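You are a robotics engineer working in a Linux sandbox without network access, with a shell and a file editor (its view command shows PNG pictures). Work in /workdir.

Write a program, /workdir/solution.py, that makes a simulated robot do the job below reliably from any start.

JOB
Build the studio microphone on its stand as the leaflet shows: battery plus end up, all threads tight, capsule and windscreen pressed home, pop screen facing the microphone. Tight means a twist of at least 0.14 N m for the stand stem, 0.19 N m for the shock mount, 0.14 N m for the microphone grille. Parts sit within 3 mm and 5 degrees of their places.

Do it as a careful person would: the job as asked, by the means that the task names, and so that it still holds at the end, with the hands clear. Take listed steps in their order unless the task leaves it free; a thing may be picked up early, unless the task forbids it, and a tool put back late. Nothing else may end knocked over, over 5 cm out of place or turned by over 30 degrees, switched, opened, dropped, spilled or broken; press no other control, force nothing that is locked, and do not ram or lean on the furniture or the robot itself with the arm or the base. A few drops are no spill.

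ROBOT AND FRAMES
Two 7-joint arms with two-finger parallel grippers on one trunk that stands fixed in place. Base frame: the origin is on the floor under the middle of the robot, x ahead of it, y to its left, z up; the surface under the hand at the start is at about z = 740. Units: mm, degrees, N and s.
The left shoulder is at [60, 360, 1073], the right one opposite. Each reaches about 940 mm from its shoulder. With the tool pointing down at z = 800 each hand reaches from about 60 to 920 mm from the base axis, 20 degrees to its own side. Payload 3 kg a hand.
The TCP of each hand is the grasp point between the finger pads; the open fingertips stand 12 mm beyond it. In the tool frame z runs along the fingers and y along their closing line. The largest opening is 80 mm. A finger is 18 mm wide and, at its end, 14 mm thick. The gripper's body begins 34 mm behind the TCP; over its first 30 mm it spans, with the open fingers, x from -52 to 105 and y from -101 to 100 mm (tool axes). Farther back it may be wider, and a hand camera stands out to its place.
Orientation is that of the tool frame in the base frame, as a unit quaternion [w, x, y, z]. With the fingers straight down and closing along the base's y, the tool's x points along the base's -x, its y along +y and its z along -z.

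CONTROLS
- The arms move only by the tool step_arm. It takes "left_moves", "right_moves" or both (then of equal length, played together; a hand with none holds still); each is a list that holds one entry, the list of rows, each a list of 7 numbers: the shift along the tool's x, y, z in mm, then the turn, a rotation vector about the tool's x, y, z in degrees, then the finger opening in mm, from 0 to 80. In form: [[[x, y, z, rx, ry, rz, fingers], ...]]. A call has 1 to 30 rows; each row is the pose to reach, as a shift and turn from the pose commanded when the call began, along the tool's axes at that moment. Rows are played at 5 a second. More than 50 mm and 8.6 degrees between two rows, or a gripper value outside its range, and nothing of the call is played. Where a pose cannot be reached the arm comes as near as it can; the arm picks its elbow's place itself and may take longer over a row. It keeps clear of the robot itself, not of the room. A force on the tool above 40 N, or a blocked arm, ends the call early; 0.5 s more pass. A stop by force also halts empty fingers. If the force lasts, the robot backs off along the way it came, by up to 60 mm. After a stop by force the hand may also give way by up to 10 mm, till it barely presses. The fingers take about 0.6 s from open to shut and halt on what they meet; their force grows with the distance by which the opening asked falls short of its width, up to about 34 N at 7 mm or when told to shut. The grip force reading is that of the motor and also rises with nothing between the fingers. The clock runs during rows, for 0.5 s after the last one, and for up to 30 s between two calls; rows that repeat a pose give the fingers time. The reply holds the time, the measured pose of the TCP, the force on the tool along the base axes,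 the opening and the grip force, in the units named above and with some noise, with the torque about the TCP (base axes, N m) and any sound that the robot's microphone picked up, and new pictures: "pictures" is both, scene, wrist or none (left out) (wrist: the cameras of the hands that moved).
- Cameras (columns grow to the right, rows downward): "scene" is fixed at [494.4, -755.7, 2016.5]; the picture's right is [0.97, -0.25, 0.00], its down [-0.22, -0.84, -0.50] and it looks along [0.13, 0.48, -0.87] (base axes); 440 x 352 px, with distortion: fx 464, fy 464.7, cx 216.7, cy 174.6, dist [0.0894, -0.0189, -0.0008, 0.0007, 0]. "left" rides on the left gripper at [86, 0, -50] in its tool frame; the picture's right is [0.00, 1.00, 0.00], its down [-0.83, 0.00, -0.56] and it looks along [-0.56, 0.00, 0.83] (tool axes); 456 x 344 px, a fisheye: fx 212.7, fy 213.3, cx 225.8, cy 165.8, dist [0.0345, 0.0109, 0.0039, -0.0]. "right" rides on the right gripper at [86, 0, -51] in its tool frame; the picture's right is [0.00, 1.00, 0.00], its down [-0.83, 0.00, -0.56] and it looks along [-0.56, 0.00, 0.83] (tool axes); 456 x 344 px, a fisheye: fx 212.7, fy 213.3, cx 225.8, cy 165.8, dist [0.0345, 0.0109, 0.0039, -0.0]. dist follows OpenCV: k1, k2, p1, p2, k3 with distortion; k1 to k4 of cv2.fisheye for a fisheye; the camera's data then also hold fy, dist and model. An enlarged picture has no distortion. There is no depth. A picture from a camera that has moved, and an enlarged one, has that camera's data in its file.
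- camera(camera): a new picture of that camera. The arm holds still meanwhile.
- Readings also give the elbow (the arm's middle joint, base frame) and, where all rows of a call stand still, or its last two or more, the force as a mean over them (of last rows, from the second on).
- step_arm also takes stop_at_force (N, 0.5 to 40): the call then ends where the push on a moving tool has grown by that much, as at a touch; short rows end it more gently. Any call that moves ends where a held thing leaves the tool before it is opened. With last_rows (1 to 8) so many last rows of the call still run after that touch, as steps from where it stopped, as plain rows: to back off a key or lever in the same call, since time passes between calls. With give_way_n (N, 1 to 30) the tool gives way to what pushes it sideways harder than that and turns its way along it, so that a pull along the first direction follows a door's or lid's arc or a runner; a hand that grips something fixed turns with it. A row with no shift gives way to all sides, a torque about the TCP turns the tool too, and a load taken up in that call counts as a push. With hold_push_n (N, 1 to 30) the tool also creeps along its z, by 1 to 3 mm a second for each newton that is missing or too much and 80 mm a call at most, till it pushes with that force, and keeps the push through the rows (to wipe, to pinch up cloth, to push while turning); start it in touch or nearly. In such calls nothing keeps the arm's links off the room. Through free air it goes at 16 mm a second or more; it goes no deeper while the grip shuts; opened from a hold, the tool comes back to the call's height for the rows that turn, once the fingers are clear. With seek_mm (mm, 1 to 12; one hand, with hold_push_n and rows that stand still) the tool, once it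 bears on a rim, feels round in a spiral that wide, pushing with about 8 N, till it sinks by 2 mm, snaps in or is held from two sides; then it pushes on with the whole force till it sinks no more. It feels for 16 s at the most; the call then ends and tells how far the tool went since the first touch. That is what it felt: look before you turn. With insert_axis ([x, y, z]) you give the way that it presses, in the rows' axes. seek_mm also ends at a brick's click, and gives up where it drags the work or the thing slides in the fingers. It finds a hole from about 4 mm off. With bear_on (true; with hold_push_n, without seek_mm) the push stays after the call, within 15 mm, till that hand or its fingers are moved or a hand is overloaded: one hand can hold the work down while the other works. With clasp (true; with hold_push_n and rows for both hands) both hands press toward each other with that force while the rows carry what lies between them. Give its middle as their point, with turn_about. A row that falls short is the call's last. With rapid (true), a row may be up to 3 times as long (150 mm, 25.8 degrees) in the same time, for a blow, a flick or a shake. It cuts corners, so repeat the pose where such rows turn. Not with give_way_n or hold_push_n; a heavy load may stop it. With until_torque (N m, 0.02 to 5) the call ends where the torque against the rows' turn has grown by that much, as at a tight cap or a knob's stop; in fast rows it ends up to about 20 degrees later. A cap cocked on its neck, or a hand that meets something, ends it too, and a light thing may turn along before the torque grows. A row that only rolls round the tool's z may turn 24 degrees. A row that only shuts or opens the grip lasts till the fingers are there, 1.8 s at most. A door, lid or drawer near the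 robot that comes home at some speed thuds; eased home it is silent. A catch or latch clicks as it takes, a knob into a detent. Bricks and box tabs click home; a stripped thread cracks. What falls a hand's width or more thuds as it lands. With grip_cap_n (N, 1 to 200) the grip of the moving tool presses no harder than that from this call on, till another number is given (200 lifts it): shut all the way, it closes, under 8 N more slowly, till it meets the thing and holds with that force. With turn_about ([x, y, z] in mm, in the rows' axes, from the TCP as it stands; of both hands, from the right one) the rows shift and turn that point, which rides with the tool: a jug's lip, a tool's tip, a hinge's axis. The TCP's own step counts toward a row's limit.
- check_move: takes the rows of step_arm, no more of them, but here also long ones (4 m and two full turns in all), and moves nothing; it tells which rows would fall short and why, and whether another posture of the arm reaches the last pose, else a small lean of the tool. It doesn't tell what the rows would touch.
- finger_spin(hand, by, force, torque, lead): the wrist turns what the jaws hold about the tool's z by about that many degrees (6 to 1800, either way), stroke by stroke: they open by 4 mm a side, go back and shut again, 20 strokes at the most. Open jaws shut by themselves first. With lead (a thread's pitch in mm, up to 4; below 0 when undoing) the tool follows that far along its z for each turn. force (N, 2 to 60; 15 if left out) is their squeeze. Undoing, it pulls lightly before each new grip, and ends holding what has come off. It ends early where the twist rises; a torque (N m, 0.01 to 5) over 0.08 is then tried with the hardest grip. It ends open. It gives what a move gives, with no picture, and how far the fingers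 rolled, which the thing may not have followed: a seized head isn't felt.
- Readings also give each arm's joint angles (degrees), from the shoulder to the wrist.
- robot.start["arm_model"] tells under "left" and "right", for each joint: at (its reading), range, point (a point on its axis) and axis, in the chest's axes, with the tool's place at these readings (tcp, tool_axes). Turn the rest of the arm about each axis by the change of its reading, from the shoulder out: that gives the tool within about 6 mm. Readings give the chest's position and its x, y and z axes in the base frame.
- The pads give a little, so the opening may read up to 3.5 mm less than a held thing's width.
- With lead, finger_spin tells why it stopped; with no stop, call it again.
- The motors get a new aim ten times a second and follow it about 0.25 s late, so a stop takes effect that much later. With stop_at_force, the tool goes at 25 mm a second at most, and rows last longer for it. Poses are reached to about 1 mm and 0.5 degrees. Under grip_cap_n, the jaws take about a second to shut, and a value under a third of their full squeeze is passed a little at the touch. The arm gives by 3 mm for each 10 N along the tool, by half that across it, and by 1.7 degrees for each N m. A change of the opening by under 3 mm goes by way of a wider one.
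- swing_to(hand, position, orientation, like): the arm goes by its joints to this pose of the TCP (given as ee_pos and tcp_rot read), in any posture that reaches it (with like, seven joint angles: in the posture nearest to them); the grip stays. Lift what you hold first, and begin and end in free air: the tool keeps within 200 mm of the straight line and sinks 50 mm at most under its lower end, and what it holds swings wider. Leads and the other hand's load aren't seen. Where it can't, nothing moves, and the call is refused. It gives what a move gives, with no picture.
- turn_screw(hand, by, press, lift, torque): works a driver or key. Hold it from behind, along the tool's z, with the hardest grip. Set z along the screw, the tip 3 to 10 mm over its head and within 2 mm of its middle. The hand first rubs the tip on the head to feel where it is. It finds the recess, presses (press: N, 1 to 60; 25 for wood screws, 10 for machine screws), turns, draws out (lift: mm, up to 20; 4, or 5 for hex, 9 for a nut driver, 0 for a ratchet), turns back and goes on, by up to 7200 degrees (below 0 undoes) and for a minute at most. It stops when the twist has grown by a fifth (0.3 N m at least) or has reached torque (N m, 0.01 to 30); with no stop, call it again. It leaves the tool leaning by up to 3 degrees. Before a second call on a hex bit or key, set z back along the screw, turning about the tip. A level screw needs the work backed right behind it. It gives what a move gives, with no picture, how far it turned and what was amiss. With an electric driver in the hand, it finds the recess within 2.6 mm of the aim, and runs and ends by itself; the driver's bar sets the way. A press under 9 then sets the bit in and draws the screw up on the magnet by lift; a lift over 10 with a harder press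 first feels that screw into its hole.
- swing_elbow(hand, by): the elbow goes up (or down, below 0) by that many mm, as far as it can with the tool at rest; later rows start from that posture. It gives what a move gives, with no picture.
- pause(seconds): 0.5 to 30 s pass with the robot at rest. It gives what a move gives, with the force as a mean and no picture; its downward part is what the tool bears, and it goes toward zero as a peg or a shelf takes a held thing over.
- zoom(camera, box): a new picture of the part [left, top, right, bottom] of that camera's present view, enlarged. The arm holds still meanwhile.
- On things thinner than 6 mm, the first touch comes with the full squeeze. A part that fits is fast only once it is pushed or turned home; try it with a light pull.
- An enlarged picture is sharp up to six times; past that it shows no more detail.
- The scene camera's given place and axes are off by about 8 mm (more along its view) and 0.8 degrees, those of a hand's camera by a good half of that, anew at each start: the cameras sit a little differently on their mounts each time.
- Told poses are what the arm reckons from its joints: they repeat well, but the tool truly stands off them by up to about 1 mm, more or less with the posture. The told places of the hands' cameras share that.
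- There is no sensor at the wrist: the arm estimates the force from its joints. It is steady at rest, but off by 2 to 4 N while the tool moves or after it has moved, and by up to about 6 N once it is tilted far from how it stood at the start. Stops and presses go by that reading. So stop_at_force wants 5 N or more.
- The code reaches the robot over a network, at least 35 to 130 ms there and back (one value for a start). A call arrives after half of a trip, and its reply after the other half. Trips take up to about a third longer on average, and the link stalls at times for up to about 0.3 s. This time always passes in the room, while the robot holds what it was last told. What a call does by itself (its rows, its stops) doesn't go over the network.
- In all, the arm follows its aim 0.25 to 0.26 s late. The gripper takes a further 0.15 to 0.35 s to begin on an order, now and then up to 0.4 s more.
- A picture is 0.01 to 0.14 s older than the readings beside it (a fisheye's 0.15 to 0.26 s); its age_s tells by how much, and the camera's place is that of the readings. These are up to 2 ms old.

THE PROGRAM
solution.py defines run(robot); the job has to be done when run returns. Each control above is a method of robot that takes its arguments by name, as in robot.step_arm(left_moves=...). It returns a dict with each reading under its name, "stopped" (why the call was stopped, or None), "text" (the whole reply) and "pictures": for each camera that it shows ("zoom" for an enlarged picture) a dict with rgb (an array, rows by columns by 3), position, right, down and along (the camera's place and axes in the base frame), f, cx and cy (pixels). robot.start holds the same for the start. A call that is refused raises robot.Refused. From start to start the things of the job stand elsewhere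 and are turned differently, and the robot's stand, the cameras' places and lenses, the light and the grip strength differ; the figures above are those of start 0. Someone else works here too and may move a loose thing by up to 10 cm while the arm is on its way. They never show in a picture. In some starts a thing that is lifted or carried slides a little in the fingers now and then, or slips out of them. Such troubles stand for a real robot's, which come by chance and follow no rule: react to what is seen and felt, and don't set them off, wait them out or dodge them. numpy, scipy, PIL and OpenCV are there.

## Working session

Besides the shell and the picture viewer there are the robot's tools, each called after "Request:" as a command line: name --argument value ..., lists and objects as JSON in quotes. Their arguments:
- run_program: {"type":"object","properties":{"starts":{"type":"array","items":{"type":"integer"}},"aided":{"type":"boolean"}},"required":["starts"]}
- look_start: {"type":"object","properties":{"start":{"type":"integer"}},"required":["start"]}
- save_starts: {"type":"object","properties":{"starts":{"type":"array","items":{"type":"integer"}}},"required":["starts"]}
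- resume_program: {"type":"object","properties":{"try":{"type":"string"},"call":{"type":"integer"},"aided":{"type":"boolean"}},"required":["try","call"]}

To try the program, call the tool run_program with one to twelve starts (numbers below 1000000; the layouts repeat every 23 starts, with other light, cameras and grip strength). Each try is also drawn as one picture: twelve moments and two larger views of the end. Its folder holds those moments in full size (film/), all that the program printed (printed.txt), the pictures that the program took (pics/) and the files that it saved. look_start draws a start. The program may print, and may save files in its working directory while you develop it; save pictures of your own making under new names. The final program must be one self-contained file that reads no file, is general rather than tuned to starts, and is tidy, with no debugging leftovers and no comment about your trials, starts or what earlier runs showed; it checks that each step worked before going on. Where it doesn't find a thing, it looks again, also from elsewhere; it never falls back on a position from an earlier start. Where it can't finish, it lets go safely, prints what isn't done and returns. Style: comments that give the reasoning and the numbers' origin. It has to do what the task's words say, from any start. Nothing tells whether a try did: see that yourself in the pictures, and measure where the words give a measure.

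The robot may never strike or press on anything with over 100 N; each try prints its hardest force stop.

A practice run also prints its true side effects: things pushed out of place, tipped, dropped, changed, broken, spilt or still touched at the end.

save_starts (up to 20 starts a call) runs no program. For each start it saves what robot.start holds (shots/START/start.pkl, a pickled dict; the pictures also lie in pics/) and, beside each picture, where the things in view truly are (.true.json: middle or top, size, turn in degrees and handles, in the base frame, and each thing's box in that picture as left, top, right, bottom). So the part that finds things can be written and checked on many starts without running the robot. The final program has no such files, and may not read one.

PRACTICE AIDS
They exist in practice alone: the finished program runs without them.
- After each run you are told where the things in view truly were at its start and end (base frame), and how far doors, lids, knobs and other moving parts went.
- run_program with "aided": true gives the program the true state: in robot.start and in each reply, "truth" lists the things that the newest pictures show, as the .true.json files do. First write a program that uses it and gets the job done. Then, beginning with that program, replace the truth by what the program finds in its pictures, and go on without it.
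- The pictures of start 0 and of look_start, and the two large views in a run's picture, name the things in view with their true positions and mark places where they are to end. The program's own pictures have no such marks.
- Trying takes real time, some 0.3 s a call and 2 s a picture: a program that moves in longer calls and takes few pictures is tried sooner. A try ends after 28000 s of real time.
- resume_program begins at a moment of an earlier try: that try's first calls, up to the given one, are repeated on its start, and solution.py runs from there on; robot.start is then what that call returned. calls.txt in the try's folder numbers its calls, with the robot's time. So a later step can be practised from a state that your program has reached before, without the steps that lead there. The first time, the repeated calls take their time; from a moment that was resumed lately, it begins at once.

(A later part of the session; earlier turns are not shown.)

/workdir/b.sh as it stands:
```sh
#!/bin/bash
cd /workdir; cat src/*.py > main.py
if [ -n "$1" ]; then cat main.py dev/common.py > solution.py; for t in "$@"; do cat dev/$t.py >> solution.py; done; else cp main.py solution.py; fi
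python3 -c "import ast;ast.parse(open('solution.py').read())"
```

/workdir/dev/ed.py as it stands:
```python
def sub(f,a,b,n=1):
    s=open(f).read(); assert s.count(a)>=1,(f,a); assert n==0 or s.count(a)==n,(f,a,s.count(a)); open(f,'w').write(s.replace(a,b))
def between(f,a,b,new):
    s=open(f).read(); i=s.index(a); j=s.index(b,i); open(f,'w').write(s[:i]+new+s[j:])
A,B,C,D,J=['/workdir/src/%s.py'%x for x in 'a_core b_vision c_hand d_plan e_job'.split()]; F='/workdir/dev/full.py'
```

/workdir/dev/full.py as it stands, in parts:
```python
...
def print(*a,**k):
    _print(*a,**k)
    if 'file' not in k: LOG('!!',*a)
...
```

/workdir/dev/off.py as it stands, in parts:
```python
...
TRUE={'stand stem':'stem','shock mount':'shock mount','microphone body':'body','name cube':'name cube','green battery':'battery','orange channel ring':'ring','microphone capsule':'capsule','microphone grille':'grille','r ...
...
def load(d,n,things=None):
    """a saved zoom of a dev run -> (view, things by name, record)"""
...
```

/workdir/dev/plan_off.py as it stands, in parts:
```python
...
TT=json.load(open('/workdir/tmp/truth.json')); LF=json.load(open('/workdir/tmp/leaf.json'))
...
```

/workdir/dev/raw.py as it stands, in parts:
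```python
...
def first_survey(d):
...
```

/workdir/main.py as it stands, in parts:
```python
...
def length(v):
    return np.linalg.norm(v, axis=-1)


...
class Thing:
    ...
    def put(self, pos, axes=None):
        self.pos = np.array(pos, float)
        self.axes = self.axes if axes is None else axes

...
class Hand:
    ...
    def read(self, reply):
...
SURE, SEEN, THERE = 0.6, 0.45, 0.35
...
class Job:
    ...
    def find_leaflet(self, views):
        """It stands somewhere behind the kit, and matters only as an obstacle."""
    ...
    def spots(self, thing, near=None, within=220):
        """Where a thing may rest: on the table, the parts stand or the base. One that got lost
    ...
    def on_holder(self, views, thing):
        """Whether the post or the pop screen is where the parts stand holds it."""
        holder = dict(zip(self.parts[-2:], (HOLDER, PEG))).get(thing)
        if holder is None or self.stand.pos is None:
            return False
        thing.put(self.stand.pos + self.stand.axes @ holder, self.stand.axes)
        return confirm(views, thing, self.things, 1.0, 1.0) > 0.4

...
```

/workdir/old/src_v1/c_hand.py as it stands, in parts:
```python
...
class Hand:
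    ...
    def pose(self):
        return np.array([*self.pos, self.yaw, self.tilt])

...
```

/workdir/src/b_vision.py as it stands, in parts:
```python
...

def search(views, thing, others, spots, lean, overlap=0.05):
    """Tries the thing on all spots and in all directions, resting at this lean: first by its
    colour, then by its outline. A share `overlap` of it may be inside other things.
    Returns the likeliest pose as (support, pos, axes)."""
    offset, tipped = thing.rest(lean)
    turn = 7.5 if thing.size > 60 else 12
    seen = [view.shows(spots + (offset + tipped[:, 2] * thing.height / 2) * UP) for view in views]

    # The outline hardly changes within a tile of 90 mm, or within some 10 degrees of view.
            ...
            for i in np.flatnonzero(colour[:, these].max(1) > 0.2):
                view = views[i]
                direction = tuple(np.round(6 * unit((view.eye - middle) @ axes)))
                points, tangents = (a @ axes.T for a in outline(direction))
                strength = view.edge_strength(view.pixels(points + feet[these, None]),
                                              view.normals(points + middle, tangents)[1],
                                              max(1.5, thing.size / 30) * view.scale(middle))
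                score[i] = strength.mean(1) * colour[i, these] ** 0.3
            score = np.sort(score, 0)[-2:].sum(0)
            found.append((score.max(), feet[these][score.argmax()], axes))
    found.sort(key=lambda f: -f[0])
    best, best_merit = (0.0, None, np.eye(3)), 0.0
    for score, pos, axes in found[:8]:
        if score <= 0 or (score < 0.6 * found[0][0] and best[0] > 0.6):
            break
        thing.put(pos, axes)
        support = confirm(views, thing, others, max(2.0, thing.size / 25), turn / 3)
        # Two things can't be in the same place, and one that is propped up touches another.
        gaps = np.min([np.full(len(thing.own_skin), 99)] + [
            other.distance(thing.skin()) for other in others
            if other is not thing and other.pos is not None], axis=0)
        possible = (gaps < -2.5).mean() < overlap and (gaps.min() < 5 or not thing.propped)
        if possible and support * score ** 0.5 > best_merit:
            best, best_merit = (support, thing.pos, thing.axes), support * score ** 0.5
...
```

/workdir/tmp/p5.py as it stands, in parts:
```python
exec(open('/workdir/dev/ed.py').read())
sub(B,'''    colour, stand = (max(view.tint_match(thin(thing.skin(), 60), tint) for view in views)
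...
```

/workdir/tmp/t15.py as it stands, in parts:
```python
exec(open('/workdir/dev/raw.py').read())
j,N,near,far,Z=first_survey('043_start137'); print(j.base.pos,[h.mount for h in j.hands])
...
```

```bash
cd /workdir && cat src/a_core.py
```

```text
"""Builds the studio microphone on its stand, in the leaflet's order.

Every part is known by its shape. It is found, and later measured, by laying the edges of that
shape over enlarged pictures from the hands' cameras. One hand carries a part to its place while
the other one watches from the side. Units: mm, degrees, N, N m.
"""
import contextlib
import functools
import itertools
from collections import namedtuple

import cv2
import numpy as np
from scipy.spatial import cKDTree
from scipy.spatial.distance import cdist
from scipy.spatial.transform import Rotation

TABLE = 740.0                       # height of the table top, from the task
UP = np.array([0.0, 0.0, 1.0])


class Setback(Exception):
    """Something did not go as planned: look again, then try again."""


def rot(vector):
    """Rotation matrix of a rotation vector in degrees."""
    return cv2.Rodrigues(np.radians(np.asarray(vector, float)))[0]


def rotvec(matrix):
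    return Rotation.from_matrix(matrix).as_rotvec(degrees=True)


def length(v):
    return np.linalg.norm(v, axis=-1)


def dot(u, v):
    return (u * v).sum(-1)


def unit(v):
    return v / np.maximum(length(v)[..., None], 1e-9)


def bearing(v):
    return np.degrees(np.arctan2(v[..., 1], v[..., 0]))


def wrap(angle, period=360.0):
    return (angle + period / 2) % period - period / 2


def level(yaw):
    """The level unit vector with this bearing."""
    return np.array([np.cos(np.radians(yaw)), np.sin(np.radians(yaw)), 0 * yaw]).T


def grid(*lines):
    """All combinations of the values, one per row."""
    return np.stack(np.meshgrid(*lines), -1).reshape(-1, len(lines)).astype(float)


def thin(points, most):
    return points[::len(points) // most + 1]


# ---------------------------------------------------------------- shapes

class Lathe:
    """A turned shape, given by its outline as (radius, height) corners.

    Each corner is a circle that shows as an edge, except those listed in `smooth`.
    """
    rim_only = False

    def __init__(self, outline, at=(0, 0, 0), axes=np.eye(3), smooth=()):
        self.outline = np.array(outline, float)
        self.at, self.axes, self.smooth = np.array(at, float), axes, smooth

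    def edges(self, eye):
        """Points and tangents of the circles, and of the flanks as seen from the eye."""
        eye = (eye - self.at) @ self.axes
        facing = np.arctan2(eye[1], eye[0])
        points, tangents = [], []
        for i, (r, z) in enumerate(self.outline):
            if r > 0 and i not in self.smooth:
                a = facing + np.linspace(0, 2 * np.pi, int(16 + 2.5 * r), endpoint=False)
                points.append(np.c_[r * np.cos(a), r * np.sin(a), z + 0 * a])
                tangents.append(np.c_[-np.sin(a), np.cos(a), 0 * a])
        for (r0, z0), (r1, z1) in zip(self.outline[:-1], self.outline[1:]):
            if z1 - z0 < 1.5:
                continue
            # The line of sight grazes a cone where cos(angle) = radius at eye level / range.
            graze = (r0 + (r1 - r0) / (z1 - z0) * (eye[2] - z0)) / (length(eye[:2]) + 1e-6)
            if abs(graze) < 1:
                n = int((z1 - z0) / 1.5)
                for a in facing + np.arccos(graze) * np.array([-1, 1]):
                    out = np.array([np.cos(a), np.sin(a), 0])
                    foot, run = out * r0 + z0 * UP, out * (r1 - r0) + (z1 - z0) * UP
                    points.append(foot + run * (np.arange(n)[:, None] + 0.5) / n)
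                    tangents.append(np.tile(unit(run), (n, 1)))
        return np.vstack(points) @ self.axes.T + self.at, np.vstack(tangents) @ self.axes.T

    def distance(self, points):
        """Distance to the surface, below zero inside."""
        q = (points - self.at) @ self.axes
        r, z = np.hypot(q[..., 0], q[..., 1]), q[..., 2]
        nearest, inside = np.full(r.shape, 1e3), np.zeros(r.shape, bool)
        for (r0, z0), (r1, z1) in zip(self.outline, np.roll(self.outline, -1, 0)):
            dr, dz = r1 - r0, z1 - z0
            if r0 == r1 == 0 or dr == dz == 0:
                continue
            t = np.clip(((r - r0) * dr + (z - z0) * dz) / (dr * dr + dz * dz), 0, 1)
            nearest = np.minimum(nearest, np.hypot(r - r0 - t * dr, z - z0 - t * dz))
            if dz:
                inside ^= ((z0 > z) != (z1 > z)) & (r < r0 + (z - z0) * dr / dz)
        return np.where(inside, -nearest, nearest)

    def skin(self):
        """Points about 4 mm apart all over the surface."""
        rings = []
        for p, q in zip(self.outline, np.roll(self.outline, -1, 0)):
            for r, z in np.linspace(p, q, int(length(q - p) / 4) + 1, endpoint=False):
                a = np.linspace(0, 2 * np.pi, int(1.6 * r) + 1, endpoint=False)
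                rings.append(np.c_[r * np.cos(a), r * np.sin(a), z + 0 * a])
        return np.vstack(rings) @ self.axes.T + self.at


class Block:
    """A box between two corners. With `corner`, its upright edges are rounded that much,
    and only its rim against the table is looked for."""

    def __init__(self, low, high, corner=0.0):
        low, high = np.minimum(low, high), np.maximum(low, high)
        self.at, self.half = (low + high) / 2, (high - low) / 2
        self.corner, self.rim_only = corner, corner > 0

    def edges(self, eye):
        points, tangents = [], []
        for i in range(2 if self.corner else 3):
            j, k = (i + 1) % 3, (i + 2) % 3
            n = int(min(1.4 * self.half[i], 40))
            for u, v in itertools.product({-self.half[j], self.half[j]},
                                          {-self.half[k], self.half[k]}):
                line = np.zeros((n, 3))
                line[:, i] = np.linspace(-0.9, 0.9, n) * (self.half[i] - self.corner)
                line[:, j], line[:, k] = u, v
                points.append(line)
                tangents.append(np.tile(np.eye(3)[i], (n, 1)))
        return np.vstack(points) + self.at, np.vstack(tangents)

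    def distance(self, points):
        q = np.abs(points - self.at) - self.half
        x, y, z = q[..., 0] + self.corner, q[..., 1] + self.corner, q[..., 2]
        flat = (np.hypot(np.maximum(x, 0), np.maximum(y, 0))
                + np.minimum(np.maximum(x, y), 0) - self.corner)
        return np.where((flat > 0) & (z > 0), np.hypot(flat, z), np.maximum(flat, z))

    def skin(self, spacing=6):
        points = grid(*(np.linspace(-h, h, int(2 * h / spacing) + 2) for h in self.half)) + self.at
        return points[np.abs(self.distance(points)) < 2]


def square(half, z0, z1, x=0.0, y=0.0):
    return Block((x - half, y - half, z0), (x + half, y + half, z1))


class Thing:
    """Shapes that move as one. `pos` is the middle of its foot, `axes` its orientation.

    It looks the same when turned by `period` about its axis (0: by any angle). `tint` is its
    colour against the table's, as logarithms of brightness, red over blue, green over both.
    """
    leans = (0,)        # the angles from upright at which it rests on the table and looks different
    SIGHT_STEPS = np.array([0.6, 1, 1.6, 2.5, 4, 6, 9, 12, 16, 20, 25, 30, 36, 43, 50, 60, 75])

    def __init__(self, name, shapes, period=0, tint=None):
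        self.name, self.shapes, self.period, self.tint = name, shapes, period, tint
        self.pos, self.axes = None, np.eye(3)
        self.last_seen = None           # where its middle was before it got lost
        self.own_skin = np.vstack([shape.skin() for shape in shapes])
        self.height = self.own_skin[:, 2].max()
        self.radius = length(self.own_skin[:, :2]).max()
        self.size = length(self.own_skin - self.height / 2 * UP).max()

    def put(self, pos, axes=None):
        self.pos = np.array(pos, float)
        self.axes = self.axes if axes is None else axes

    def lose(self):
        if self.pos is not None:
            self.last_seen, self.pos = self.middle, None

    def point(self, height):
        return self.pos + height * self.axes[:, 2]

    @property
    def middle(self):
        return self.point(self.height / 2)

    @property
    def yaw(self):
        return bearing(self.axes[:, 1]) - 90

    @property
    def lean(self):
        return np.degrees(np.arccos(np.clip(self.axes[2, 2], -1, 1)))

    @property
    def propped(self):
        return np.abs(self.lean - np.array(self.leans)).min() > 3

    def skin(self):
        return self.own_skin @ self.axes.T + self.pos

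    def own_distance(self, points):
        return np.min([shape.distance(points) for shape in self.shapes], axis=0)

    def distance(self, points):
        return self.own_distance((points - self.pos) @ self.axes)

    def hides(self, points, eye):
        """Which of the points this thing hides from the eye, or comes within 0.7 mm of hiding."""
        way = unit(eye - points)
        along = ((self.middle - points) * way).sum(1)
        near = length(points + along[:, None] * way - self.middle) < self.size + 1
        hidden = np.zeros(len(points), bool)
        if near.any():
            steps = along[near, None] + np.arange(-self.size, self.size, 3.0)
            steps = np.clip(steps, 2.5, length(eye - points[near])[:, None] - 40)
            samples = points[near, None] + way[near, None] * steps[..., None]
            hidden[near] = (self.distance(samples) < 0.7).any(1)
        return hidden

    def edges(self, eye):
        """The edges that face the eye: points, tangents, and whether they are part of the
        silhouette, which shows even where the thing itself is all black."""
        eye = (eye - self.pos) @ self.axes
        found = []
        for shape in self.shapes:
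            points, tangents = shape.edges(eye)
            sight = unit(eye - points)[:, None] * self.SIGHT_STEPS[:, None]
            clear = (self.own_distance(points[:, None] + sight) > -0.03).all(1)
            points, tangents, sight = points[clear], tangents[clear], sight[clear]
            rim = (self.own_distance(points[:, None] - sight) > -0.03).all(1)
            found.append(np.c_[points, tangents, rim][rim | (not shape.rim_only)])
        found = np.vstack(found)
        return found[:, :3] @ self.axes.T + self.pos, found[:, 3:6] @ self.axes.T, found[:, 6]

    def rest(self, lean):
        """How it touches the table with its axis this far from upright: its pos from the spot
        under its middle, and its axes."""
        axes = rot([0, lean, 0])
        return np.array([-axes[0, 2] * self.height / 2, 0, -(self.own_skin @ axes[2]).min()]), axes


# ---------------------------------------------------------------- the kit
# All sizes were measured by fitting these shapes to close pictures from several sides.

STUD, SOCKET = (-25, 0), (50, 0)            # on the base, for the stem and the post
HOLDER, PEG = (6, 37.6, 9), (63.5, 7.5, 31)     # on the parts stand: feet of post and pop screen
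STAND_TINT = (-0.1, 0.3, 0.04)
LEAFLET_LEAN = 30

# Where the pads may take a part: its width there, the stretch of its axis with that width, TCP
# heights to try, the closing line's angle from the part's y, and how far the TCP stays back.
Grip = namedtuple("Grip", "width band heights phase back", defaults=(0, 0))
# The twist that the job asks for; the pitch; the TCP's height over the part's foot while
# turning; a squeeze with which the pads slip at some 0.3 N m.
Thread = namedtuple("Thread", "twist pitch height squeeze")


class Part(Thing):
    """A part and its place: on `mate`, over the mate's point `at`.

    Heights of its foot over the mate's: `mouth` where it first meets the stand, `stop` where it
    comes to rest when pushed on, `seat` where it ends. It may be let go up to `slide` above its
    stop where the fingers can't follow it further. `squeeze` is the grip that it takes.
    """

    def __init__(self, name, shapes, tint, mate, mouth, seat, grips, period=0, at=(0, 0),
                 stop=None, slide=0, squeeze=40, thread=None, snaps=False, leans=(0, 90, 180)):
        super().__init__(name, shapes, period, tint)
        self.mate, self.at, self.mouth, self.seat, self.stop = mate, at, mouth, seat, stop or seat
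        self.grips, self.slide, self.squeeze = grips, slide, squeeze
        self.thread, self.snaps, self.leans = thread, snaps, leans
        self.fallen = False             # whether it may have come to rest any way up

    def place(self, height):
        """Its pos and axes on the mate, at this height."""
        return self.mate.pos + self.mate.axes @ [*self.at, height], self.mate.axes

    @property
    def level(self):
        """How high its foot is over the mate's."""
        return self.pos[2] - self.mate.pos[2]

    @property
    def skew(self):
        """By how much it is turned from the nearest way that it may face."""
        return wrap(self.yaw - self.mate.yaw, self.period) if self.period else 0.0

    def is_on(self):
        """Whether it is down on its mate, well within the job's 3 mm and 5 degrees."""
        return (length((self.pos - self.place(0)[0])[:2]) < 3 and abs(self.skew) < 3.5
                and self.seat - 3 < self.level < self.stop + 2.5)


def make_kit():
    """The base, the parts stand, the leaflet, and the parts in the leaflet's order."""
    base = Thing("base", period=360, tint=(-0.8, 0, 0), shapes=[
        Block((-84.6, -59.7, 0), (84.6, 59.7, 14.8), corner=32),
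        Lathe([(0, 16), (16, 16), (14, 20), (4.9, 20), (4.9, 30), (4, 31.8), (0, 31.8)],
              at=(*STUD, 0), smooth=(4,)),
        square(8.4, 16, 40, *SOCKET), square(6.5, 40, 40, *SOCKET)])
    stand = Thing("parts stand", period=360, tint=STAND_TINT, shapes=[
        Block((-79.5, -67, 0.5), (79.5, 67, 8.3), corner=1),
        Lathe([(15.5, 9), (19, 9), (19, 29.5), (15.5, 29.5)], at=(-56, 38, 0)),
        Lathe([(7.7, 9), (11.2, 9), (11.2, 23), (7.7, 23)], at=(-57, -44, 0)),
        Lathe([(7.7, 9), (11.2, 9), (11.2, 17), (7.7, 17)], at=(3.5, -43, 0)),
        square(8.6, 9, 33, *HOLDER[:2]), square(5, 9, 49, *PEG[:2])])
    leaflet = Thing("leaflet", [Block((0, -210, 0), (0, 210, 303))])
    stem = Part(
        "stem", [Lathe([(0, 0), (11, 0), (11, 14), (11, 38.6), (9.8, 39.7), (4.9, 39.7),
                        (4.9, 48.5), (4, 49), (4, 50.6), (0, 50.6)], smooth=(3, 6, 7))],
        tint=(-0.3, 0, 0), mate=base, at=STUD, mouth=31.8, stop=25, seat=20,
        grips=[Grip(22, (0, 38), (30,))], thread=Thread(0.14, 1.5, 30, 28))
    mount = Part(
        "shock mount",
        [Lathe([(0, 0), (12, 0), (12, 12), (19, 12), (19, 49.8), (16.7, 49.8), (15.4, 48.4),
                (15.4, 17), (0, 17)], smooth=(2, 3, 7)),
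         Lathe([(24.9, 16), (28.9, 16), (28.9, 20.4), (24.9, 20.4)]),
         Lathe([(24.9, 42), (28.9, 42), (28.9, 46.5), (24.9, 46.5)])],
        tint=(-1.4, 0, -0.03), mate=stem, mouth=50.6, stop=44.7, seat=39.7,
        grips=[Grip(57.8, (39, 49), (44,)), Grip(57.8, (13, 23), ())],
        thread=Thread(0.19, 1.5, 46, 12), leans=(0, 43, 90, 180))
    body = Part(
        "body", [Lathe([(0, 0), (14.9, 0.5), (14.9, 96.9), (11.9, 96.9), (11.9, 114), (11.2, 115),
                        (8.5, 115), (7.5, 113.8), (7.5, 55), (0, 55)], smooth=(8,))],
        tint=(-0.7, 0, 0), mate=mount, mouth=49.8, seat=17.6,
        grips=[Grip(29.8, (0, 96), (88, 70))])
    cube = Part(
        "name cube", [square(25, 0, 30), Lathe([(15.6, 30)])], period=90,
        tint=(-0.5, -0.6, 0.27), mate=body, mouth=115, seat=32.2, slide=26,
        grips=[Grip(50, (0, 30), (30, 22, 15))], leans=(0, 90))
    # The cap with the nub, the plus end, is the top; the wrapper's white band starts at 36.
    battery = Part(
        "battery", [Lathe([(0, 0), (7.1, 0.5), (7.1, 36.2), (7.1, 48.9), (2.4, 48.9), (2.4, 50.3),
                           (0, 50.3)], smooth=(4,))],
        tint=(-0.6, 0, 0.17), mate=body, mouth=115, seat=55.7, slide=32,
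        grips=[Grip(14.2, (0, 49), (49, 44))])
    ring = Part(
        "ring", [Lathe([(12.4, 0), (16.95, 0.4), (16.95, 8.5), (16.4, 9), (13.4, 9), (12.4, 8)],
                       smooth=(2,))],
        tint=(-0.4, 0.75, -0.04), mate=body, mouth=115, seat=97.4, squeeze=12,
        grips=[Grip(33.9, (0, 9), (13.5, 16))], leans=(0, 90))
    capsule = Part(
        "capsule", [Lathe([(0, 0), (7.1, 0), (7.1, 8), (11.6, 8), (11.6, 28), (10, 32), (0, 32)],
                          smooth=(2, 4))],
        tint=(-0.55, 0.65, 0.17), mate=body, mouth=115, seat=107.1, snaps=True,
        grips=[Grip(23.2, (8, 28), (24,))])
    grille = Part(
        "grille", [Lathe([(0, 0), (16.6, 0), (16.6, 10), (21.05, 14.5), (21.05, 42), (17.9, 48.3),
                          (10, 49.6), (0, 50)], smooth=(2, 6))],
        tint=(-0.5, 0, 0), mate=body, mouth=139.1, stop=110.7, seat=107.3,
        grips=[Grip(42.1, (15, 42), (40, 34))], thread=Thread(0.14, 1.0, 42, 17))
    windscreen = Part(
        "windscreen", [Lathe([(0, 0), (28.4, 0.5), (28.4, 37.3), (26.6, 45), (20, 50.5),
                              (10, 53.5), (0, 54)], smooth=(3, 4, 5))],
        tint=(-0.7, 1.0, -0.48), mate=grille, mouth=50, seat=13.7, squeeze=15, snaps=True,
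        grips=[Grip(56.8, (0, 38), (38, 32))])
    post = Part(
        "post", [square(4.95, 0, 139.5)], period=90,
        tint=(-0.9, 0.08, 0), mate=base, at=SOCKET, mouth=40, seat=16,
        grips=[Grip(9.9, (0, 139), (120, 95))], leans=(90,))
    # The disc's normal is the screen's x. It is taken by the rim, or by the sleeve if it lies flat.
    screen = Part(
        "pop screen",
        [square(8.35, 0, 26.5),
         Lathe([(0, -1), (34.8, -1), (34.8, -3.8), (39.7, -3.8), (39.7, 3.8), (34.8, 3.8),
                (34.8, 1), (0, 1)], at=(0, 0, 65.5), axes=rot([0, 90, 0]), smooth=(1, 6))],
        period=180, tint=(-1.0, 0, 0), mate=post, mouth=139.5, seat=122,
        grips=[Grip(7.6, None, (65.5,), phase=90, back=35), Grip(7.6, None, (101,), phase=90),
               Grip(16.7, (0, 26), (9,))], leans=(0, 93))
    return base, stand, leaflet, [stem, mount, body, cube, battery, ring, capsule, grille,
                                  windscreen, post, screen]


@functools.cache
def gripper_shapes(opening):
    """The hand in its tool frame, fingers last: sizes from the task, and from pictures of it."""
    shapes = [Block((-22, -104, -110), (22, 104, -34)),     # body
              Block((-46, -46, -210), (46, 46, -95)),       # wrist
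              Block((-33, -90, -150), (33, 90, -75)),       # flange and handle
              Block((-53, -18, -80), (-22, 18, -43)),       # block at the back
              Block((68, -15, -80), (106, 15, -36)),        # camera
              Block((22, -8, -98), (75, 8, -60))]           # its stalk
    for side in (-1, 1):
        inner = side * opening / 2
        shapes += [Block((-9, inner, -7), (9, inner + side * 14.5, 12)),
                   Block((-10.5, inner + side * 8, -34), (10.5, inner + side * 26, -7))]
    return shapes
```

```bash
cd /workdir && python3 - <<'E'
import json
T=json.load(open('tmp/truth.json')); print(type(T), list(T)[:5] if isinstance(T,dict) else len(T))
t=T['0'] if isinstance(T,dict) else T[0]
print(json.dumps(t)[:1500])
E
sed -n 1,40p dev/plan_off.py; for d in runs/03[6-9]* runs/04*; do echo -n "$(basename $d):$(ls $d/pics/*_zoom.png 2>/dev/null | wc -l) "; done; df -h . | tail -1
```

```text
<class 'dict'> ['0', '1', '2', '3', '4']
{"microphone body": {"name": "microphone body", "centre": [726.0, -404.0, 797.0], "size": [30.0, 30.0, 115.0], "yaw": 158.0, "tilt": 0, "foot_top_z": [740.0, 855.0], "box": [241, 199, 264, 258]}, "name cube": {"name": "name cube", "centre": [825.0, 64.0, 755.0], "size": [50.0, 50.0, 30.0], "yaw": 27.0, "tilt": 0, "foot_top_z": [740.0, 770.0], "box": [397, 212, 421, 238]}, "green battery": {"name": "green battery", "centre": [581.0, -192.0, 765.0], "size": [14.0, 14.0, 50.0], "yaw": -91.0, "tilt": 0, "foot_top_z": [740.0, 790.0], "box": [365, 138, 386, 159]}, "orange channel ring": {"name": "orange channel ring", "centre": [739.0, 210.0, 744.0], "size": [34.0, 34.0, 9.0], "yaw": -90.0, "tilt": 0, "foot_top_z": [740.0, 749.0], "box": [446, 189, 456, 201]}, "square post": {"name": "square post", "centre": [874.0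, -335.0, 819.0], "size": [10.0, 10.0, 140.0], "yaw": -86.0, "tilt": 0, "foot_top_z": [749.0, 889.0], "box": [270, 257, 290, 305]}, "pop screen": {"name": "pop screen", "centre": [848.0, -395.0, 824.0], "size": [17.0, 80.0, 106.0], "yaw": -86.0, "tilt": 0, "foot_top_z": [771.0, 877.0], "box": [246, 256, 258, 297]}, "stand stem": {"name": "stand stem", "centre": [697.0, 80.0, 765.0], "size": [22.0, 22.0, 51.0], "yaw": 105.0, "tilt": 0, "foot_top_z": [740.0, 791.0], "box": [428, 181, 446, 201]}, "shock mount": {"name": "shock mount", "centre": [602.0, -82.0, 765.0], "size": [59.0, 59.0, 50.0], "yaw": -4.0, "tilt": 0, "foot_top_z": [740.0, 790.0], "box": [398, 142, 430, 178]
exec(open('/workdir/dev/off.py').read())
TT=json.load(open('/workdir/tmp/truth.json')); LF=json.load(open('/workdir/tmp/leaf.json'))
class RB: start=pickle.load(open('/workdir/shots/7/start.pkl','rb'))
def world(s):
    L,R=Hand(RB,'left'),Hand(RB,'right'); L.other,R.other=R,L
    base,stand,leaf,parts=make_kit(); O=[base,stand,leaf,*parts]; N={t.name:t for t in O}
    for ss in (s,s+23):
        for k,t in TT.get(str(ss),{}).items():
            if k in TRUE: N[TRUE[k]].put([*t['centre'][:2],t['foot_top_z'][0]],rot(t['yaw']*UP))
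    if stand.pos is None and parts[9].pos is not None: stand.put(parts[9].pos-parts[9].axes@HOLDER,parts[9].axes)
    x,y,yaw=LF[str(s)]; leaf.put([x,y,740],rot(yaw*UP)@rot([0,30,0]))
    P=Planner((L,R),O,parts); P.fence_in()
    P.foreign=np.vstack([Lathe([(0,0),(r,0),(r,h),(0,h)],at=base.pos+[dx,dy,0]).skin() for dx,dy,r,h in((40,-500,25,150),(-60,-540,30,18),(45,-590,19,118))])
    return P,base,stand,parts
def ps(P,p):
    w=P.walls; P.walls=[]; f=min(P.room(p.hand,backed(st.pose,b),p.grasp.opening,P.foreign) for st in (p.pick,p.place) for b in (0,50)); P.walls=w
    return '%s %3.0f pick y%.0f t%.0f  place y%.0f t%.0f  tcp %s op %d lift %d'%(p.hand.side[0],p.cost,*p.pick.pose[3:],*p.place.pose[3:],p.grasp.tcp.round().astype(int)[::2],p.grasp.opening-p.grasp.width,p.place.lift)+(' FOREIGN %.0f'%f if f<25 else '')
if __name__=='__main__':
  for s in map(int,sys.argv[1:]):
    P,base,stand,parts=world(s); print('== layout',s,base.pos,[t.name for t in parts if t.pos is None]); t0=time.time()
    plans={p:P.direct(p) for p in parts if p.pos is not None}; awkward={p:q.cost-70 if q else np.inf for p,q in plans.items() if not q or q.cost>150}; print('  awkward',[(p.name,round(min(c,1e3))) for p,c in awkward.items()],'%.0fs'%(time.time()-t0))
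    for part in parts:
        t0=time.time()
        for a in list(awkward):
            d=a is not part and P.detour(a,awkward[a])
            if d: print('  EARLY',a.name,a.pos,'->',d[1][0].round(),'lean %.0f'%np.degrees(np.arccos(d[1][1][2,2])),ps(P,d[0]),'%.0fs'%(time.time()-t0)); a.put(*d[1]); awkward.pop(a)
        if part in awkward: awkward.pop(part)
        if part.pos is not None:
            p=P.direct(part); d=p and P.detour(part,p.cost-70)
            if d: print('  RELAY',part.name,part.pos,'->',d[1][0].round(),ps(P,d[0]),'instead of',ps(P,p)); part.put(*d[1]); p=P.direct(part)
            if p: print('  %-11s'%part.name,ps(P,p),'D%.0f'%length((part.pos-p.hand.shoulder)[:2]),'%.0fs'%(time.time()-t0),flush=True)
            else: print('  FAIL',part.name,part.pos,'%.0fs'%(time.time()-t0),flush=True)
        part.put(*part.place(part.stop))
        if part.thread:
            h=min(P.hands,key=lambda h:length(part.pos-h.shoulder))
            try: print('     arc',h.side[0],np.round(P.stroke(h,part)),P.from_the_side([h.other],parts[2],79.5,range(10,150,5),[90])[1].round() if part.name=='grille' else '')
            except Setback as e: print('  FAIL',e)
        part.put(*part.place(part.seat))
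036_start11:114 036_start14:155 036_start17:128 036_start20:134 036_start3:116 036_start4:128 036_start5:91 036_start9:117 037_start10:387 037_start12:285 037_start6:214 037_start8:235 038_start10:170 038_start11:22 038_start13:127 038_start14:22 038_start15:115 038_start16:128 038_start18:22 038_start19:22 038_start20:125 038_start21:22 038_start22:127 038_start5:141 039_start10:139 039_start11:151 039_start12:138 039_start14:149 039_start18:207 039_start19:153 039_start6:135 039_start8:189 040_start72:130 040_start76:156 040_start77:145 040_start79:131 040_start80:146 040_start82:126 040_start87:128 040_start90:128 041_start103:135 041_start106:134 041_start109:135 041_start112:146 041_start92:138 041_start93:136 041_start94:131 041_start99:158 042_start118:135 042_start119:134 042_start120:148 042_start121:145 042_start123:155 042_start124:136 042_start125:140 042_start127:139 043_start122:154 043_start128:133 043_start130:135 043_start131:133 043_start133:133 043_start134:148 043_start136:133 043_start137:193 /dev/vda        252G  7.6G   74G  10% /
```

```bash
cd /workdir && python3 - <<'E'
exec(open('dev/ed.py').read())
sub(B,'''            score = np.sort(score, 0)[-2:].sum(0)
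            found.append((score.max(), feet[these][score.argmax()], axes))
    found.sort(key=lambda f: -f[0])
''','''            score = np.sort(score, 0)[-2:].sum(0)
            # The best spot may be the thing's shadow, so the best one apart from it counts too.
            for _ in range(2):
                foot = feet[these][score.argmax()]
                found.append((score.max(), foot, axes))
                score[length(feet[these] - foot) < 10] = 0
    found.sort(key=lambda f: -f[0])
''')
E
./b.sh; head -5 dev/off.py
cat > dev/bench.py <<'E'
"""bench.py DIR..: first survey's searches replayed offline with the old and the present search"""
exec(open('/workdir/dev/raw.py').read())
new_search=search
src=open('/workdir/old/src_v9/b_vision.py').read(); exec(src[src.index('def search('):]); old_search=search
def truth(s):
    out={}
    for ss in (s%23,s%23+23):
        for k,t in TT.get(str(ss),{}).items():
            if k in TRUE: out[TRUE[k]]=np.array([*t['centre'][:2],t['foot_top_z'][0]])
    return out
for d in sys.argv[1:]:
    search=new_search
    try: j,N,near,far,Z=first_survey(d)
    except Exception as e: print(d,'ERR',e); continue
    T=truth(int(d.split('start')[1])); j.find_leaflet(far)
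    for tag,f in (('old',old_search),('new',new_search)):
        t0=time.time(); out=[]
        for t in [j.stand,*j.parts]: t.pos=None
        for t in [j.stand,*j.parts[-2:],*j.parts[:-2]]:
            if j.on_holder(near,t): continue
            s,*pose=f(near,t,j.things,j.spots(t),0)
            if s>SEEN: t.put(*pose)
            e=length(pose[0]-T[t.name]) if t.name in T and pose[0] is not None else -1
            out.append('%s %.2f%s'%(t.name[-4:],s,' !%.0f'%e if e>5 else ' ?' if e<0 and t is not j.stand else ''))
        print(d,tag,*out,'%.0fs'%(time.time()-t0),flush=True)
E
export OMP_NUM_THREADS=1 OPENBLAS_NUM_THREADS=1
(python3 dev/bench.py $(cd runs; ls -d 043* 041* 039*) > tmp/b1.txt 2>&1 &
python3 dev/bench.py $(cd runs; ls -d 042* 040* 038*) > tmp/b2.txt 2>&1 & sleep 120; cat tmp/b1.txt tmp/b2.txt)
```

```text
"""offline helpers"""
import pickle,glob,json,time,sys
exec(open('/workdir/main.py').read())
np.set_printoptions(precision=2,suppress=True,linewidth=200)
TRUE={'stand stem':'stem','shock mount':'shock mount','microphone body':'body','name cube':'name cube','green battery':'battery','orange channel ring':'ring','microphone capsule':'capsule','microphone grille':'grille','red windscreen':'windscreen','square post':'post','pop screen':'pop screen','microphone stand base':'base','microphone parts stand':'parts stand'}
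039_start10 old tand 0.76 stem 0.83 ount 0.76 body 0.90 cube 0.99 tery 0.92 ring 0.88 sule 0.82 ille 0.77 reen 0.97 33s
039_start10 new tand 0.76 stem 0.83 ount 0.76 body 0.90 cube 0.99 tery 0.92 ring 0.88 sule 0.82 ille 0.77 reen 0.97 34s
038_start10 old tand 0.76 stem 0.83 ount 0.77 body 0.90 cube 0.99 tery 0.93 ring 0.88 sule 0.83 ille 0.78 reen 0.97 31s
038_start10 new tand 0.76 stem 0.83 ount 0.77 body 0.90 cube 0.99 tery 0.93 ring 0.88 sule 0.83 ille 0.78 reen 0.97 34s
```

```bash
cd /workdir && pkill -f bench.py; export OMP_NUM_THREADS=1 OPENBLAS_NUM_THREADS=1
nohup python3 dev/bench.py $(cd runs; ls -dr 043* 041*) > tmp/b1.txt 2>&1 &
nohup python3 dev/bench.py $(cd runs; ls -dr 042* 040*) > tmp/b2.txt 2>&1 &
cat src/d_plan.py
```

```text
# ---------------------------------------------------------------- planning

APPROACH = 50.0         # a hand comes and leaves along its fingers for this far
LIFT = 30.0             # a part is first lifted straight up by this much
HOVER = 20.0            # a part is first measured this far over its place
# A hold in the part's own frame, with the fingers' opening on the way there.
Grasp = namedtuple("Grasp", "cost width opening tcp axes")
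# A hand's pose for a hold. It uses the part's symmetry `turn`, and stays `lift` too high.
Stance = namedtuple("Stance", "cost pose turn lift", defaults=(None, 0, 0))
Plan = namedtuple("Plan", "cost hand grasp pick place")


@functools.cache
def grasps(part, upright):
    """Every way to hold the part with enough of it between the pads and none at the palm.
    One that isn't upright may also be taken anywhere along its length, and from below."""
    found, asides, tilts = [], (0, 5, 9, 11.5), (0, 10, 18, 26, 34, 42, 48, 56, 65, 90)
    tilts += () if upright else (78, 105, 115, 125, 135, 145, 160, 180)

    def consider(cost, width, tcp, axes):
        local, shapes = (part.own_skin - tcp) @ axes, gripper_shapes(round(width) + 2)
        room = np.array([shape.distance(local).min() for shape in shapes])
        if room[:6].min() > 3 and room[6:].min() > 0:
            found.extend(Grasp(cost + extra, width, round(width) + gap, tcp, axes)
                         for gap, extra in ((14, 0), (8, 12)))

    for grip in part.grips:
        facing, heights = rot(grip.phase * UP), dict(zip(grip.heights, (0, 2, 4)))
        if grip.band and not upright:
            low, high = grip.band
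            along = np.linspace(low + 5, high - 5, min(5, int((high - low) / 10)))
            heights = dict.fromkeys(along, 8) | heights
        for height, tilt, side, aside in itertools.product(heights, tilts, (1, -1), asides):
            axes = facing @ attitude(0, side * tilt)
            tcp = height * UP - grip.back * axes[:, 2] - side * aside * facing[:, 0]
            overlap = 0 if aside else 18
            if grip.band:
                # The pads are 18 mm square and reach 12 mm beyond the TCP.
                axis = (np.arange(*grip.band)[:, None] * UP - tcp) @ axes
                overlap = (np.abs(axis[:, ::2] - [0, 3]) < 9).all(1).sum()
            if overlap >= 6 and (tilt % 180 or side > 0) and (30 < tilt < 150 or aside <= 5):
                consider(aside + max(0, 14 - overlap) / 2 + heights[height], grip.width, tcp, axes)
    if not upright and not part.period and 25 < part.height < 60:
        # A short round part that lies can also be taken by its ends, over the axis to find a rim.
        for side in (90, -90):
            consider(25, part.height, np.array([-max(7, 0.6 * part.radius), 0, part.height / 2]),
                     rot([side, 0, 0]) @ attitude(0, 90))
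    return found


@functools.cache
def symmetries(period):
    turns = np.arange(0, 360, period or 5)
    return turns, np.array([rot(turn * UP) for turn in turns])


@functools.cache
def gripper_points(opening):
    return np.vstack([shape.skin(40) for shape in gripper_shapes(opening)])


def over_table(heights, tools, opening):
    """How far hands at these heights and with these axes stay over the table, less a margin."""
    points = gripper_points(opening)
    margins = np.where(points[:, 2] > -30, 1, 5)        # for the fingers, and for the rest
    return heights - TABLE + (tools[..., 2, :] @ points.T - margins).min(-1)


class Planner:
    """Chooses hands, holds and ways that keep clear of everything."""

    def __init__(self, hands, things, parts):
        self.hands, self.things, self.parts = hands, things, parts
        self.area, self.walls = None, []

    def fence_in(self):
        """What stands beside the kit is not known, so the hands keep within 90 mm of the kit's
        own area, unless they are 160 mm over the table."""
        spread = np.vstack([*(self.area or ()), *(thing.skin()[:, :2] for thing in self.things
                                                  if thing.pos is not None and thing.tint)])
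        self.area = low, high = spread.min(0), spread.max(0)
        self.walls = [Block((low[0], high[1] + 90, 0), (1300, 1200, TABLE + 160)),
                      Block((low[0], -1200, 0), (1300, low[1] - 90, TABLE + 160))]

    def obstacles(self, *but):
        return np.vstack([thing.skin() for thing in self.things
                          if thing not in but and thing.pos is not None])

    def room(self, hand, pose, opening, obstacles):
        """How far the arm at this pose stays from everything, less a margin: 1.5 mm for the
        fingers, whose place is measured, 5 mm for the hand's body, 10 for the arm."""
        axes, balls = attitude(*pose[3:]), hand.balls(pose)
        outline = gripper_points(opening) @ axes.T + pose[:3]
        room = min(over_table(pose[2], axes, opening),
                   (balls[:, 2] - balls[:, 3]).min() - 10 - TABLE)
        if room < 0:
            return room
        room = 40.0
        for wall in self.walls:
            # A wall is only a guess, so it is given a wide berth where that is possible.
            room = min(room, wall.distance(outline).min() / 4,
                       (wall.distance(balls[:, :3]) - balls[:, 3]).min() / 4)
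        local = obstacles[cdist([pose[:3] + axes @ [25, 0, -70]], obstacles)[0] < 170]
        local = (local - pose[:3]) @ axes
        local = local[(np.abs(local - [25, 0, -100]) < [105, 130, 140]).all(1)]
        for shape, margin in zip(gripper_shapes(opening), [5] * 6 + [1.5] * 4):
            room = min(room, shape.distance(local).min(initial=50) - margin)
        return min(room, (cdist(balls[:, :3], obstacles[::7]).min(1) - balls[:, 3]).min() - 10)

    def risk(self, hand, pose, grasp, mate, obstacles):
        """The cost of being close to things at a hold, coming open and leaving shut, or the
        other way round: inf where the arm would touch. Being close to the mate costs nothing."""
        least, shut = np.inf, round(grasp.width)
        for back, up, opening in ((0, 0, grasp.opening), (0, 0, shut), (25, 0, grasp.opening),
                                  (APPROACH, 0, grasp.opening), (0, 25, shut), (0, 60, shut),
                                  (APPROACH, 50, grasp.opening), (0, 110, shut)):
            least = min(least, self.room(hand, backed(pose, back, up), opening, obstacles))
            if least < 0 or self.room(hand, backed(pose, back, up), opening, mate) < 0:
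                return np.inf
        return 25 / (1 + least / 4)

    @staticmethod
    def watch_pose(hand, point):
        """Where a hand looks at a point of the stand from its own side, clear of the other
        hand and 270 mm over the table."""
        yaw, eye_height = -50 * hand.outward, max(point[2] + 130, TABLE + 300)
        tilt = CAMERA_PITCH - 10 - np.degrees(np.arctan2(eye_height - point[2], 380))
        eye = np.array([*(point - 380 * level(yaw))[:2], eye_height])
        return np.array([*(eye - attitude(yaw, tilt) @ CAMERA_AT), yaw, tilt])

    @staticmethod
    def peering_pose(hand, point):
        """Where a hand has its camera straight over a point of the stand."""
        ways = np.array([attitude(yaw, 0) for yaw in range(0, 360, 15)])
        poses = hand.pose_of(point + 140 * UP - ways @ CAMERA_AT, ways)
        return poses[hand.posture(poses)[0].argmin()]

    @staticmethod
    def viewpoints(hand, spot):
        """Three upright poses from which the camera sees a spot on the table from nearby and
        from different sides. Upright, the tool reaches some 780 mm from the shoulder."""
        poses, inward = [], bearing(hand.shoulder - spot)
        for side in (75, 0, -90):
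            way = (spot + 90 * level(inward + side * hand.outward) - hand.shoulder) * [1, 1, 0]
            tcp = np.array([*(hand.shoulder + unit(way) * min(length(way), 770))[:2], TABLE + 130])
            poses.append(hand.pose_of(tcp, attitude(bearing(spot - tcp), 0)))
        return poses

    def stances(self, hand, part, grasp, pos, axes, final=False):
        """The reachable stances for this hold on the part at this place, cheapest first."""
        turns, turned = symmetries(part.period)
        tools, tcps = axes @ turned @ grasp.axes, pos + axes @ turned @ grasp.tcp
        usable = ((np.abs(tools[:, 2, 1]) < 0.1) & (tools[:, 2, 2] < -0.3)
                  & (over_table(tcps[:, 2], tools, grasp.opening) > 0))
        if not usable.any():
            return []
        turns, poses = turns[usable], hand.pose_of(tcps[usable], tools[usable])
        # The hand also has to reach the pose from which it comes down.
        above = poses + [0, 0, part.mouth + HOVER - part.stop if final else LIFT, 0, 0]
        costs, wrists, _, _ = hand.posture(np.vstack([poses, above]))
        costs = costs.reshape(2, -1).max(0)
        if final:
            # Two cameras measure best when they look square to each other, and a camera that
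            # is tipped forward sees only the top of what its hand holds.
            watch = self.watch_pose(hand.other, pos)
            costs += 25 * np.abs(level(poses[:, 3]) @ level(watch[3])) + 90 * (poses[:, 4] < -1)
            costs[length(wrists[:len(poses)] - watch[:3]) < 270] = np.inf
        for pose in hand.troubles:
            costs += 40 * (np.abs(poses - pose) < [60, 60, 100, 30, 6]).all(1)
        return [Stance(costs[i], poses[i], turns[i])
                for i in np.argsort(costs) if costs[i] < np.inf]

    def safest(self, hand, part, grasp, stances, limit=np.inf, slide=0):
        """The stance that is cheapest with its risk, if under `limit`; else one without a pose."""
        best = Stance(np.inf)
        around = stances and stances[0].cost < limit and (
            part.mate.skin(), self.obstacles(part, part.mate))
        for cost, pose, turn, _ in stances:
            if cost >= min(limit, best.cost):
                break
            for lift in range(0, slide + 1, 2):
                total = cost + lift / 2 + self.risk(hand, backed(pose, 0, lift), grasp, *around)
                if total < min(limit, best.cost):
                    best = Stance(total, backed(pose, 0, lift), turn, lift)
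                if total < np.inf:
                    break
        return best

    def transfer(self, part, pos, axes, limit=np.inf, final=False, picks=None):
        """The cheapest plan under `limit` that takes the part to this place, or None.
        `picks` keeps what is known of the holds on the part, for further calls."""
        options, best, picks = [], None, {} if picks is None else picks
        holds = enumerate(grasps(part, part.lean < 5))
        for (i, grasp), hand in itertools.product(holds, self.hands):
            if (i, hand) not in picks:
                picks[i, hand] = self.stances(hand, part, grasp, part.pos, part.axes)
            places = picks[i, hand] and self.stances(hand, part, grasp, pos, axes, final)
            if places:
                options.append((grasp.cost + picks[i, hand][0].cost + places[0].cost,
                                i, hand, grasp, places))
        for least, i, hand, grasp, places in sorted(options, key=lambda option: option[0]):
            if least >= limit:
                break
            pick = self.safest(hand, part, grasp, picks[i, hand],
                               limit - grasp.cost - places[0].cost)
            if pick.pose is not None:
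                place = self.safest(hand, part, grasp, places, limit - grasp.cost - pick.cost,
                                    part.slide if final else 0)
                if place.pose is not None:
                    limit = grasp.cost + pick.cost + place.cost
                    best = Plan(limit, hand, grasp, pick, place)
            elif limit == np.inf:
                picks[i, hand] = []
        return best

    def direct(self, part, limit=np.inf):
        """The plan that takes the part to its place once the earlier parts are in theirs."""
        earlier = [(p, p.pos, p.axes) for p in self.parts[:self.parts.index(part)]]
        for other, _, _ in earlier:
            other.put(*other.place(other.seat))
        plan = self.transfer(part, *part.place(part.stop), limit, final=True)
        for other, pos, axes in earlier:
            other.pos, other.axes = pos, axes
        return plan

    def rests(self, part, leans):
        """Poses of the part at these leans on the table, well away from other things and near
        both arms: a list for each spot, the best spot first."""
        # Only where the kit has stood is there surely a table.
        low, high = self.area
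        spots = grid(np.arange(low[0] + 25, high[0], 15), np.arange(low[1], high[1], 15), [TABLE])
        free = cKDTree(self.obstacles(part)[:, :2]).query(spots[:, :2])[0]
        near = np.sort([length((spots - hand.shoulder)[:, :2]) for hand in self.hands], axis=0)
        merit = np.minimum(free, 100) - np.maximum(near[1] - 740, 0) / 4 - np.abs(near[0] - 620) / 8
        merit[free < part.size + 15] = -np.inf
        found = []
        while len(found) < 8 and merit.max() > -np.inf:
            spot = spots[merit.argmax()]
            merit[length(spots - spot) < 70] = -np.inf
            # A lying part is best picked up with its foot away from the arm.
            facings = [rot((bearing(spot - hand.shoulder) + 180) * UP) for hand in self.hands]
            found.append([(spot + facing @ offset, facing @ tipped)
                          for offset, tipped in map(part.rest, leans)
                          for facing in (facings if abs(tipped[2, 2]) < 0.99 else [np.eye(3)])])
        return found

    def detour(self, part, limit):
        """A plan that only moves the part to a spot from where it can be taken better, if both
        moves together cost less than `limit`. Returns it with the part's pose there."""
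        now, best, picks = (part.pos, part.axes), None, {}
        if limit < 60 or not self.transfer(part, *now, limit, picks=picks):
            return None
        for rests in self.rests(part, [lean for lean in part.leans if lean < 100 and lean != 43]):
            for rest in rests:
                first = self.transfer(part, *rest, limit - 30, picks=picks)
                if first:
                    part.put(*rest)
                    second = self.direct(part, limit - first.cost)
                    part.put(*now)
                    if second:
                        limit, best = first.cost + second.cost, (first, rest)
            if best and limit < 250:
                break
        if best or limit < np.inf or part.lean < 100:
            return best
        # Close to the table a hand can't turn a part by 90 degrees. One that is upside down is
        # let go at a slant, to fall on its side, or else first moved to where that can be done.
        for lean in (105, 120, part.lean):
            for rest in itertools.chain(*self.rests(part, [lean])):
                if first := self.transfer(part, *rest, picks=picks):
                    return first, rest
        return None

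    def in_the_way(self, part):
        """The loose part nearby without which this one could be taken, or None."""
        later = [other for other in self.parts[self.parts.index(part) + 1:]
                 if other.pos is not None and length(other.pos - part.pos) < 200]
        for other in sorted(later, key=lambda other: length(other.pos - part.pos)):
            was, other.pos = other.pos, None
            free = self.direct(part) or self.detour(part, np.inf)
            other.pos = was
            if free and self.detour(other, np.inf):
                return other
        return None

    def skyline(self, but, berth):
        """How high things reach over each square of 10 mm, the loose ones `berth` squares wider."""
        tops = np.full((140, 240), TABLE, np.float32)
        for points, wider in [*((thing.skin(), berth if thing.tint else 3) for thing in self.things
                                if thing.pos is not None and thing is not but),
                              *((wall.skin(10), 0) for wall in self.walls)]:
            layer = np.zeros_like(tops)
            np.maximum.at(layer, self.squares(points), points[:, 2])
            disc = cv2.getStructuringElement(cv2.MORPH_ELLIPSE, (2 * wider + 3,) * 2)
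            tops = np.maximum(tops, cv2.dilate(layer, disc))
        return tops

    @staticmethod
    def squares(points):
        return tuple(np.clip(points[:, :2] // 10 + [0, 120], 0, [139, 239]).astype(int).T)

    def route(self, hand, goal):
        """Poses that go up, across and down until they are over the goal, 20 mm over everything.

        An empty hand allows for things having been moved by 100 mm, if it can reach that high.
        A load is kept as low as it can be, so that it doesn't fall far if it slips."""
        way = goal - hand.pose
        line = np.linspace(hand.pose, goal, int(max(length(way[:2]) / 30, length(way[3:]) / 7)) + 2)
        points = gripper_points(round(hand.width))
        if hand.held:
            load = thin(hand.held.own_skin, 150) @ hand.held_axes.T + hand.held_at
            points = np.vstack([points, load])
        underside = unit(grid([-1, 0, 1], [-1, 0, 1], [-0.6]))
        arms = [np.vstack([points @ attitude(*pose[3:]).T + pose[:3],
                           *(ball[:3] + ball[3] * underside for ball in hand.balls(pose))])
                for pose in line]
        for berth in (1,) if hand.held else (10, 5, 1):
            tops, path = self.skyline(hand.held, berth), line.copy()
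            needed = line[:, 2] + [20 + (tops[self.squares(arm)] - arm[:, 2]).max() for arm in arms]
            if not hand.held:
                needed = np.maximum(needed + berth, line[:, 2])
            needed = np.r_[max(needed[0], hand.pos[2]), needed, max(needed[-1], goal[2])]
            # One rise and one descent, each a step early or late, since the arm cuts corners.
            path[:, 2] = np.minimum(np.maximum.accumulate(needed)[2:],
                                    np.maximum.accumulate(needed[::-1])[::-1][:-2])
            if (length(hand.posture(path)[1] - hand.shoulder) < UPPER_ARM + FOREARM).all():
                break
        return path

    def stroke(self, hand, part):
        """The longest free turn of an upright hand round the part: its first and last yaw."""
        tcp, obstacles = part.point(part.thread.height), self.obstacles(part)
        opening, best, run = round(part.grips[0].width) + 12, [], []
        for yaw in bearing(tcp - hand.shoulder) + np.arange(96, -97, -6):
            pose = np.array([*tcp, yaw, 0])
            free = hand.posture(pose[None])[0][0] < np.inf and self.room(
                hand, backed(pose, 0, part.seat - part.level), opening, obstacles) > 3
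            run = run + [yaw] if free else []
            best = max(best, run, key=len)
        if len(best) < 6:
            raise Setback(f"there is no room to turn the {part.name}")
        return best[0], best[-1]

    def from_the_side(self, hands, part, height, turns, tilts):
        """The hand and the nearly level pose, camera down, that take a part in the middle of the
        stand. `turns` are the angles from straight ahead, towards the hand's own side."""
        obstacles, opening, options = self.obstacles(part), round(part.grips[0].width) + 20, []
        for hand, turn, tilt, short in itertools.product(hands, turns, tilts, (3, 5, 7)):
            yaw = wrap(part.yaw, 90) - hand.outward * turn
            pose = np.array([*(part.point(height) - short * level(yaw)), yaw, tilt])
            room = min(self.room(hand, backed(pose, back, up), opening, obstacles)
                       for back, up in ((0, 0), (40, 0), (80, 0), (80, 50)))
            if room > 0:
                options.append((hand.posture(pose[None])[0][0] + abs(turn - 75) / 3 + 3 * short
                                + 25 / (1 + room / 4), hand, pose))
        cost, *best = min(options, key=lambda option: option[0], default=(np.inf,))
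        if cost == np.inf:
            raise Setback(f"no hand can take the {part.name} from the side")
        return best
```

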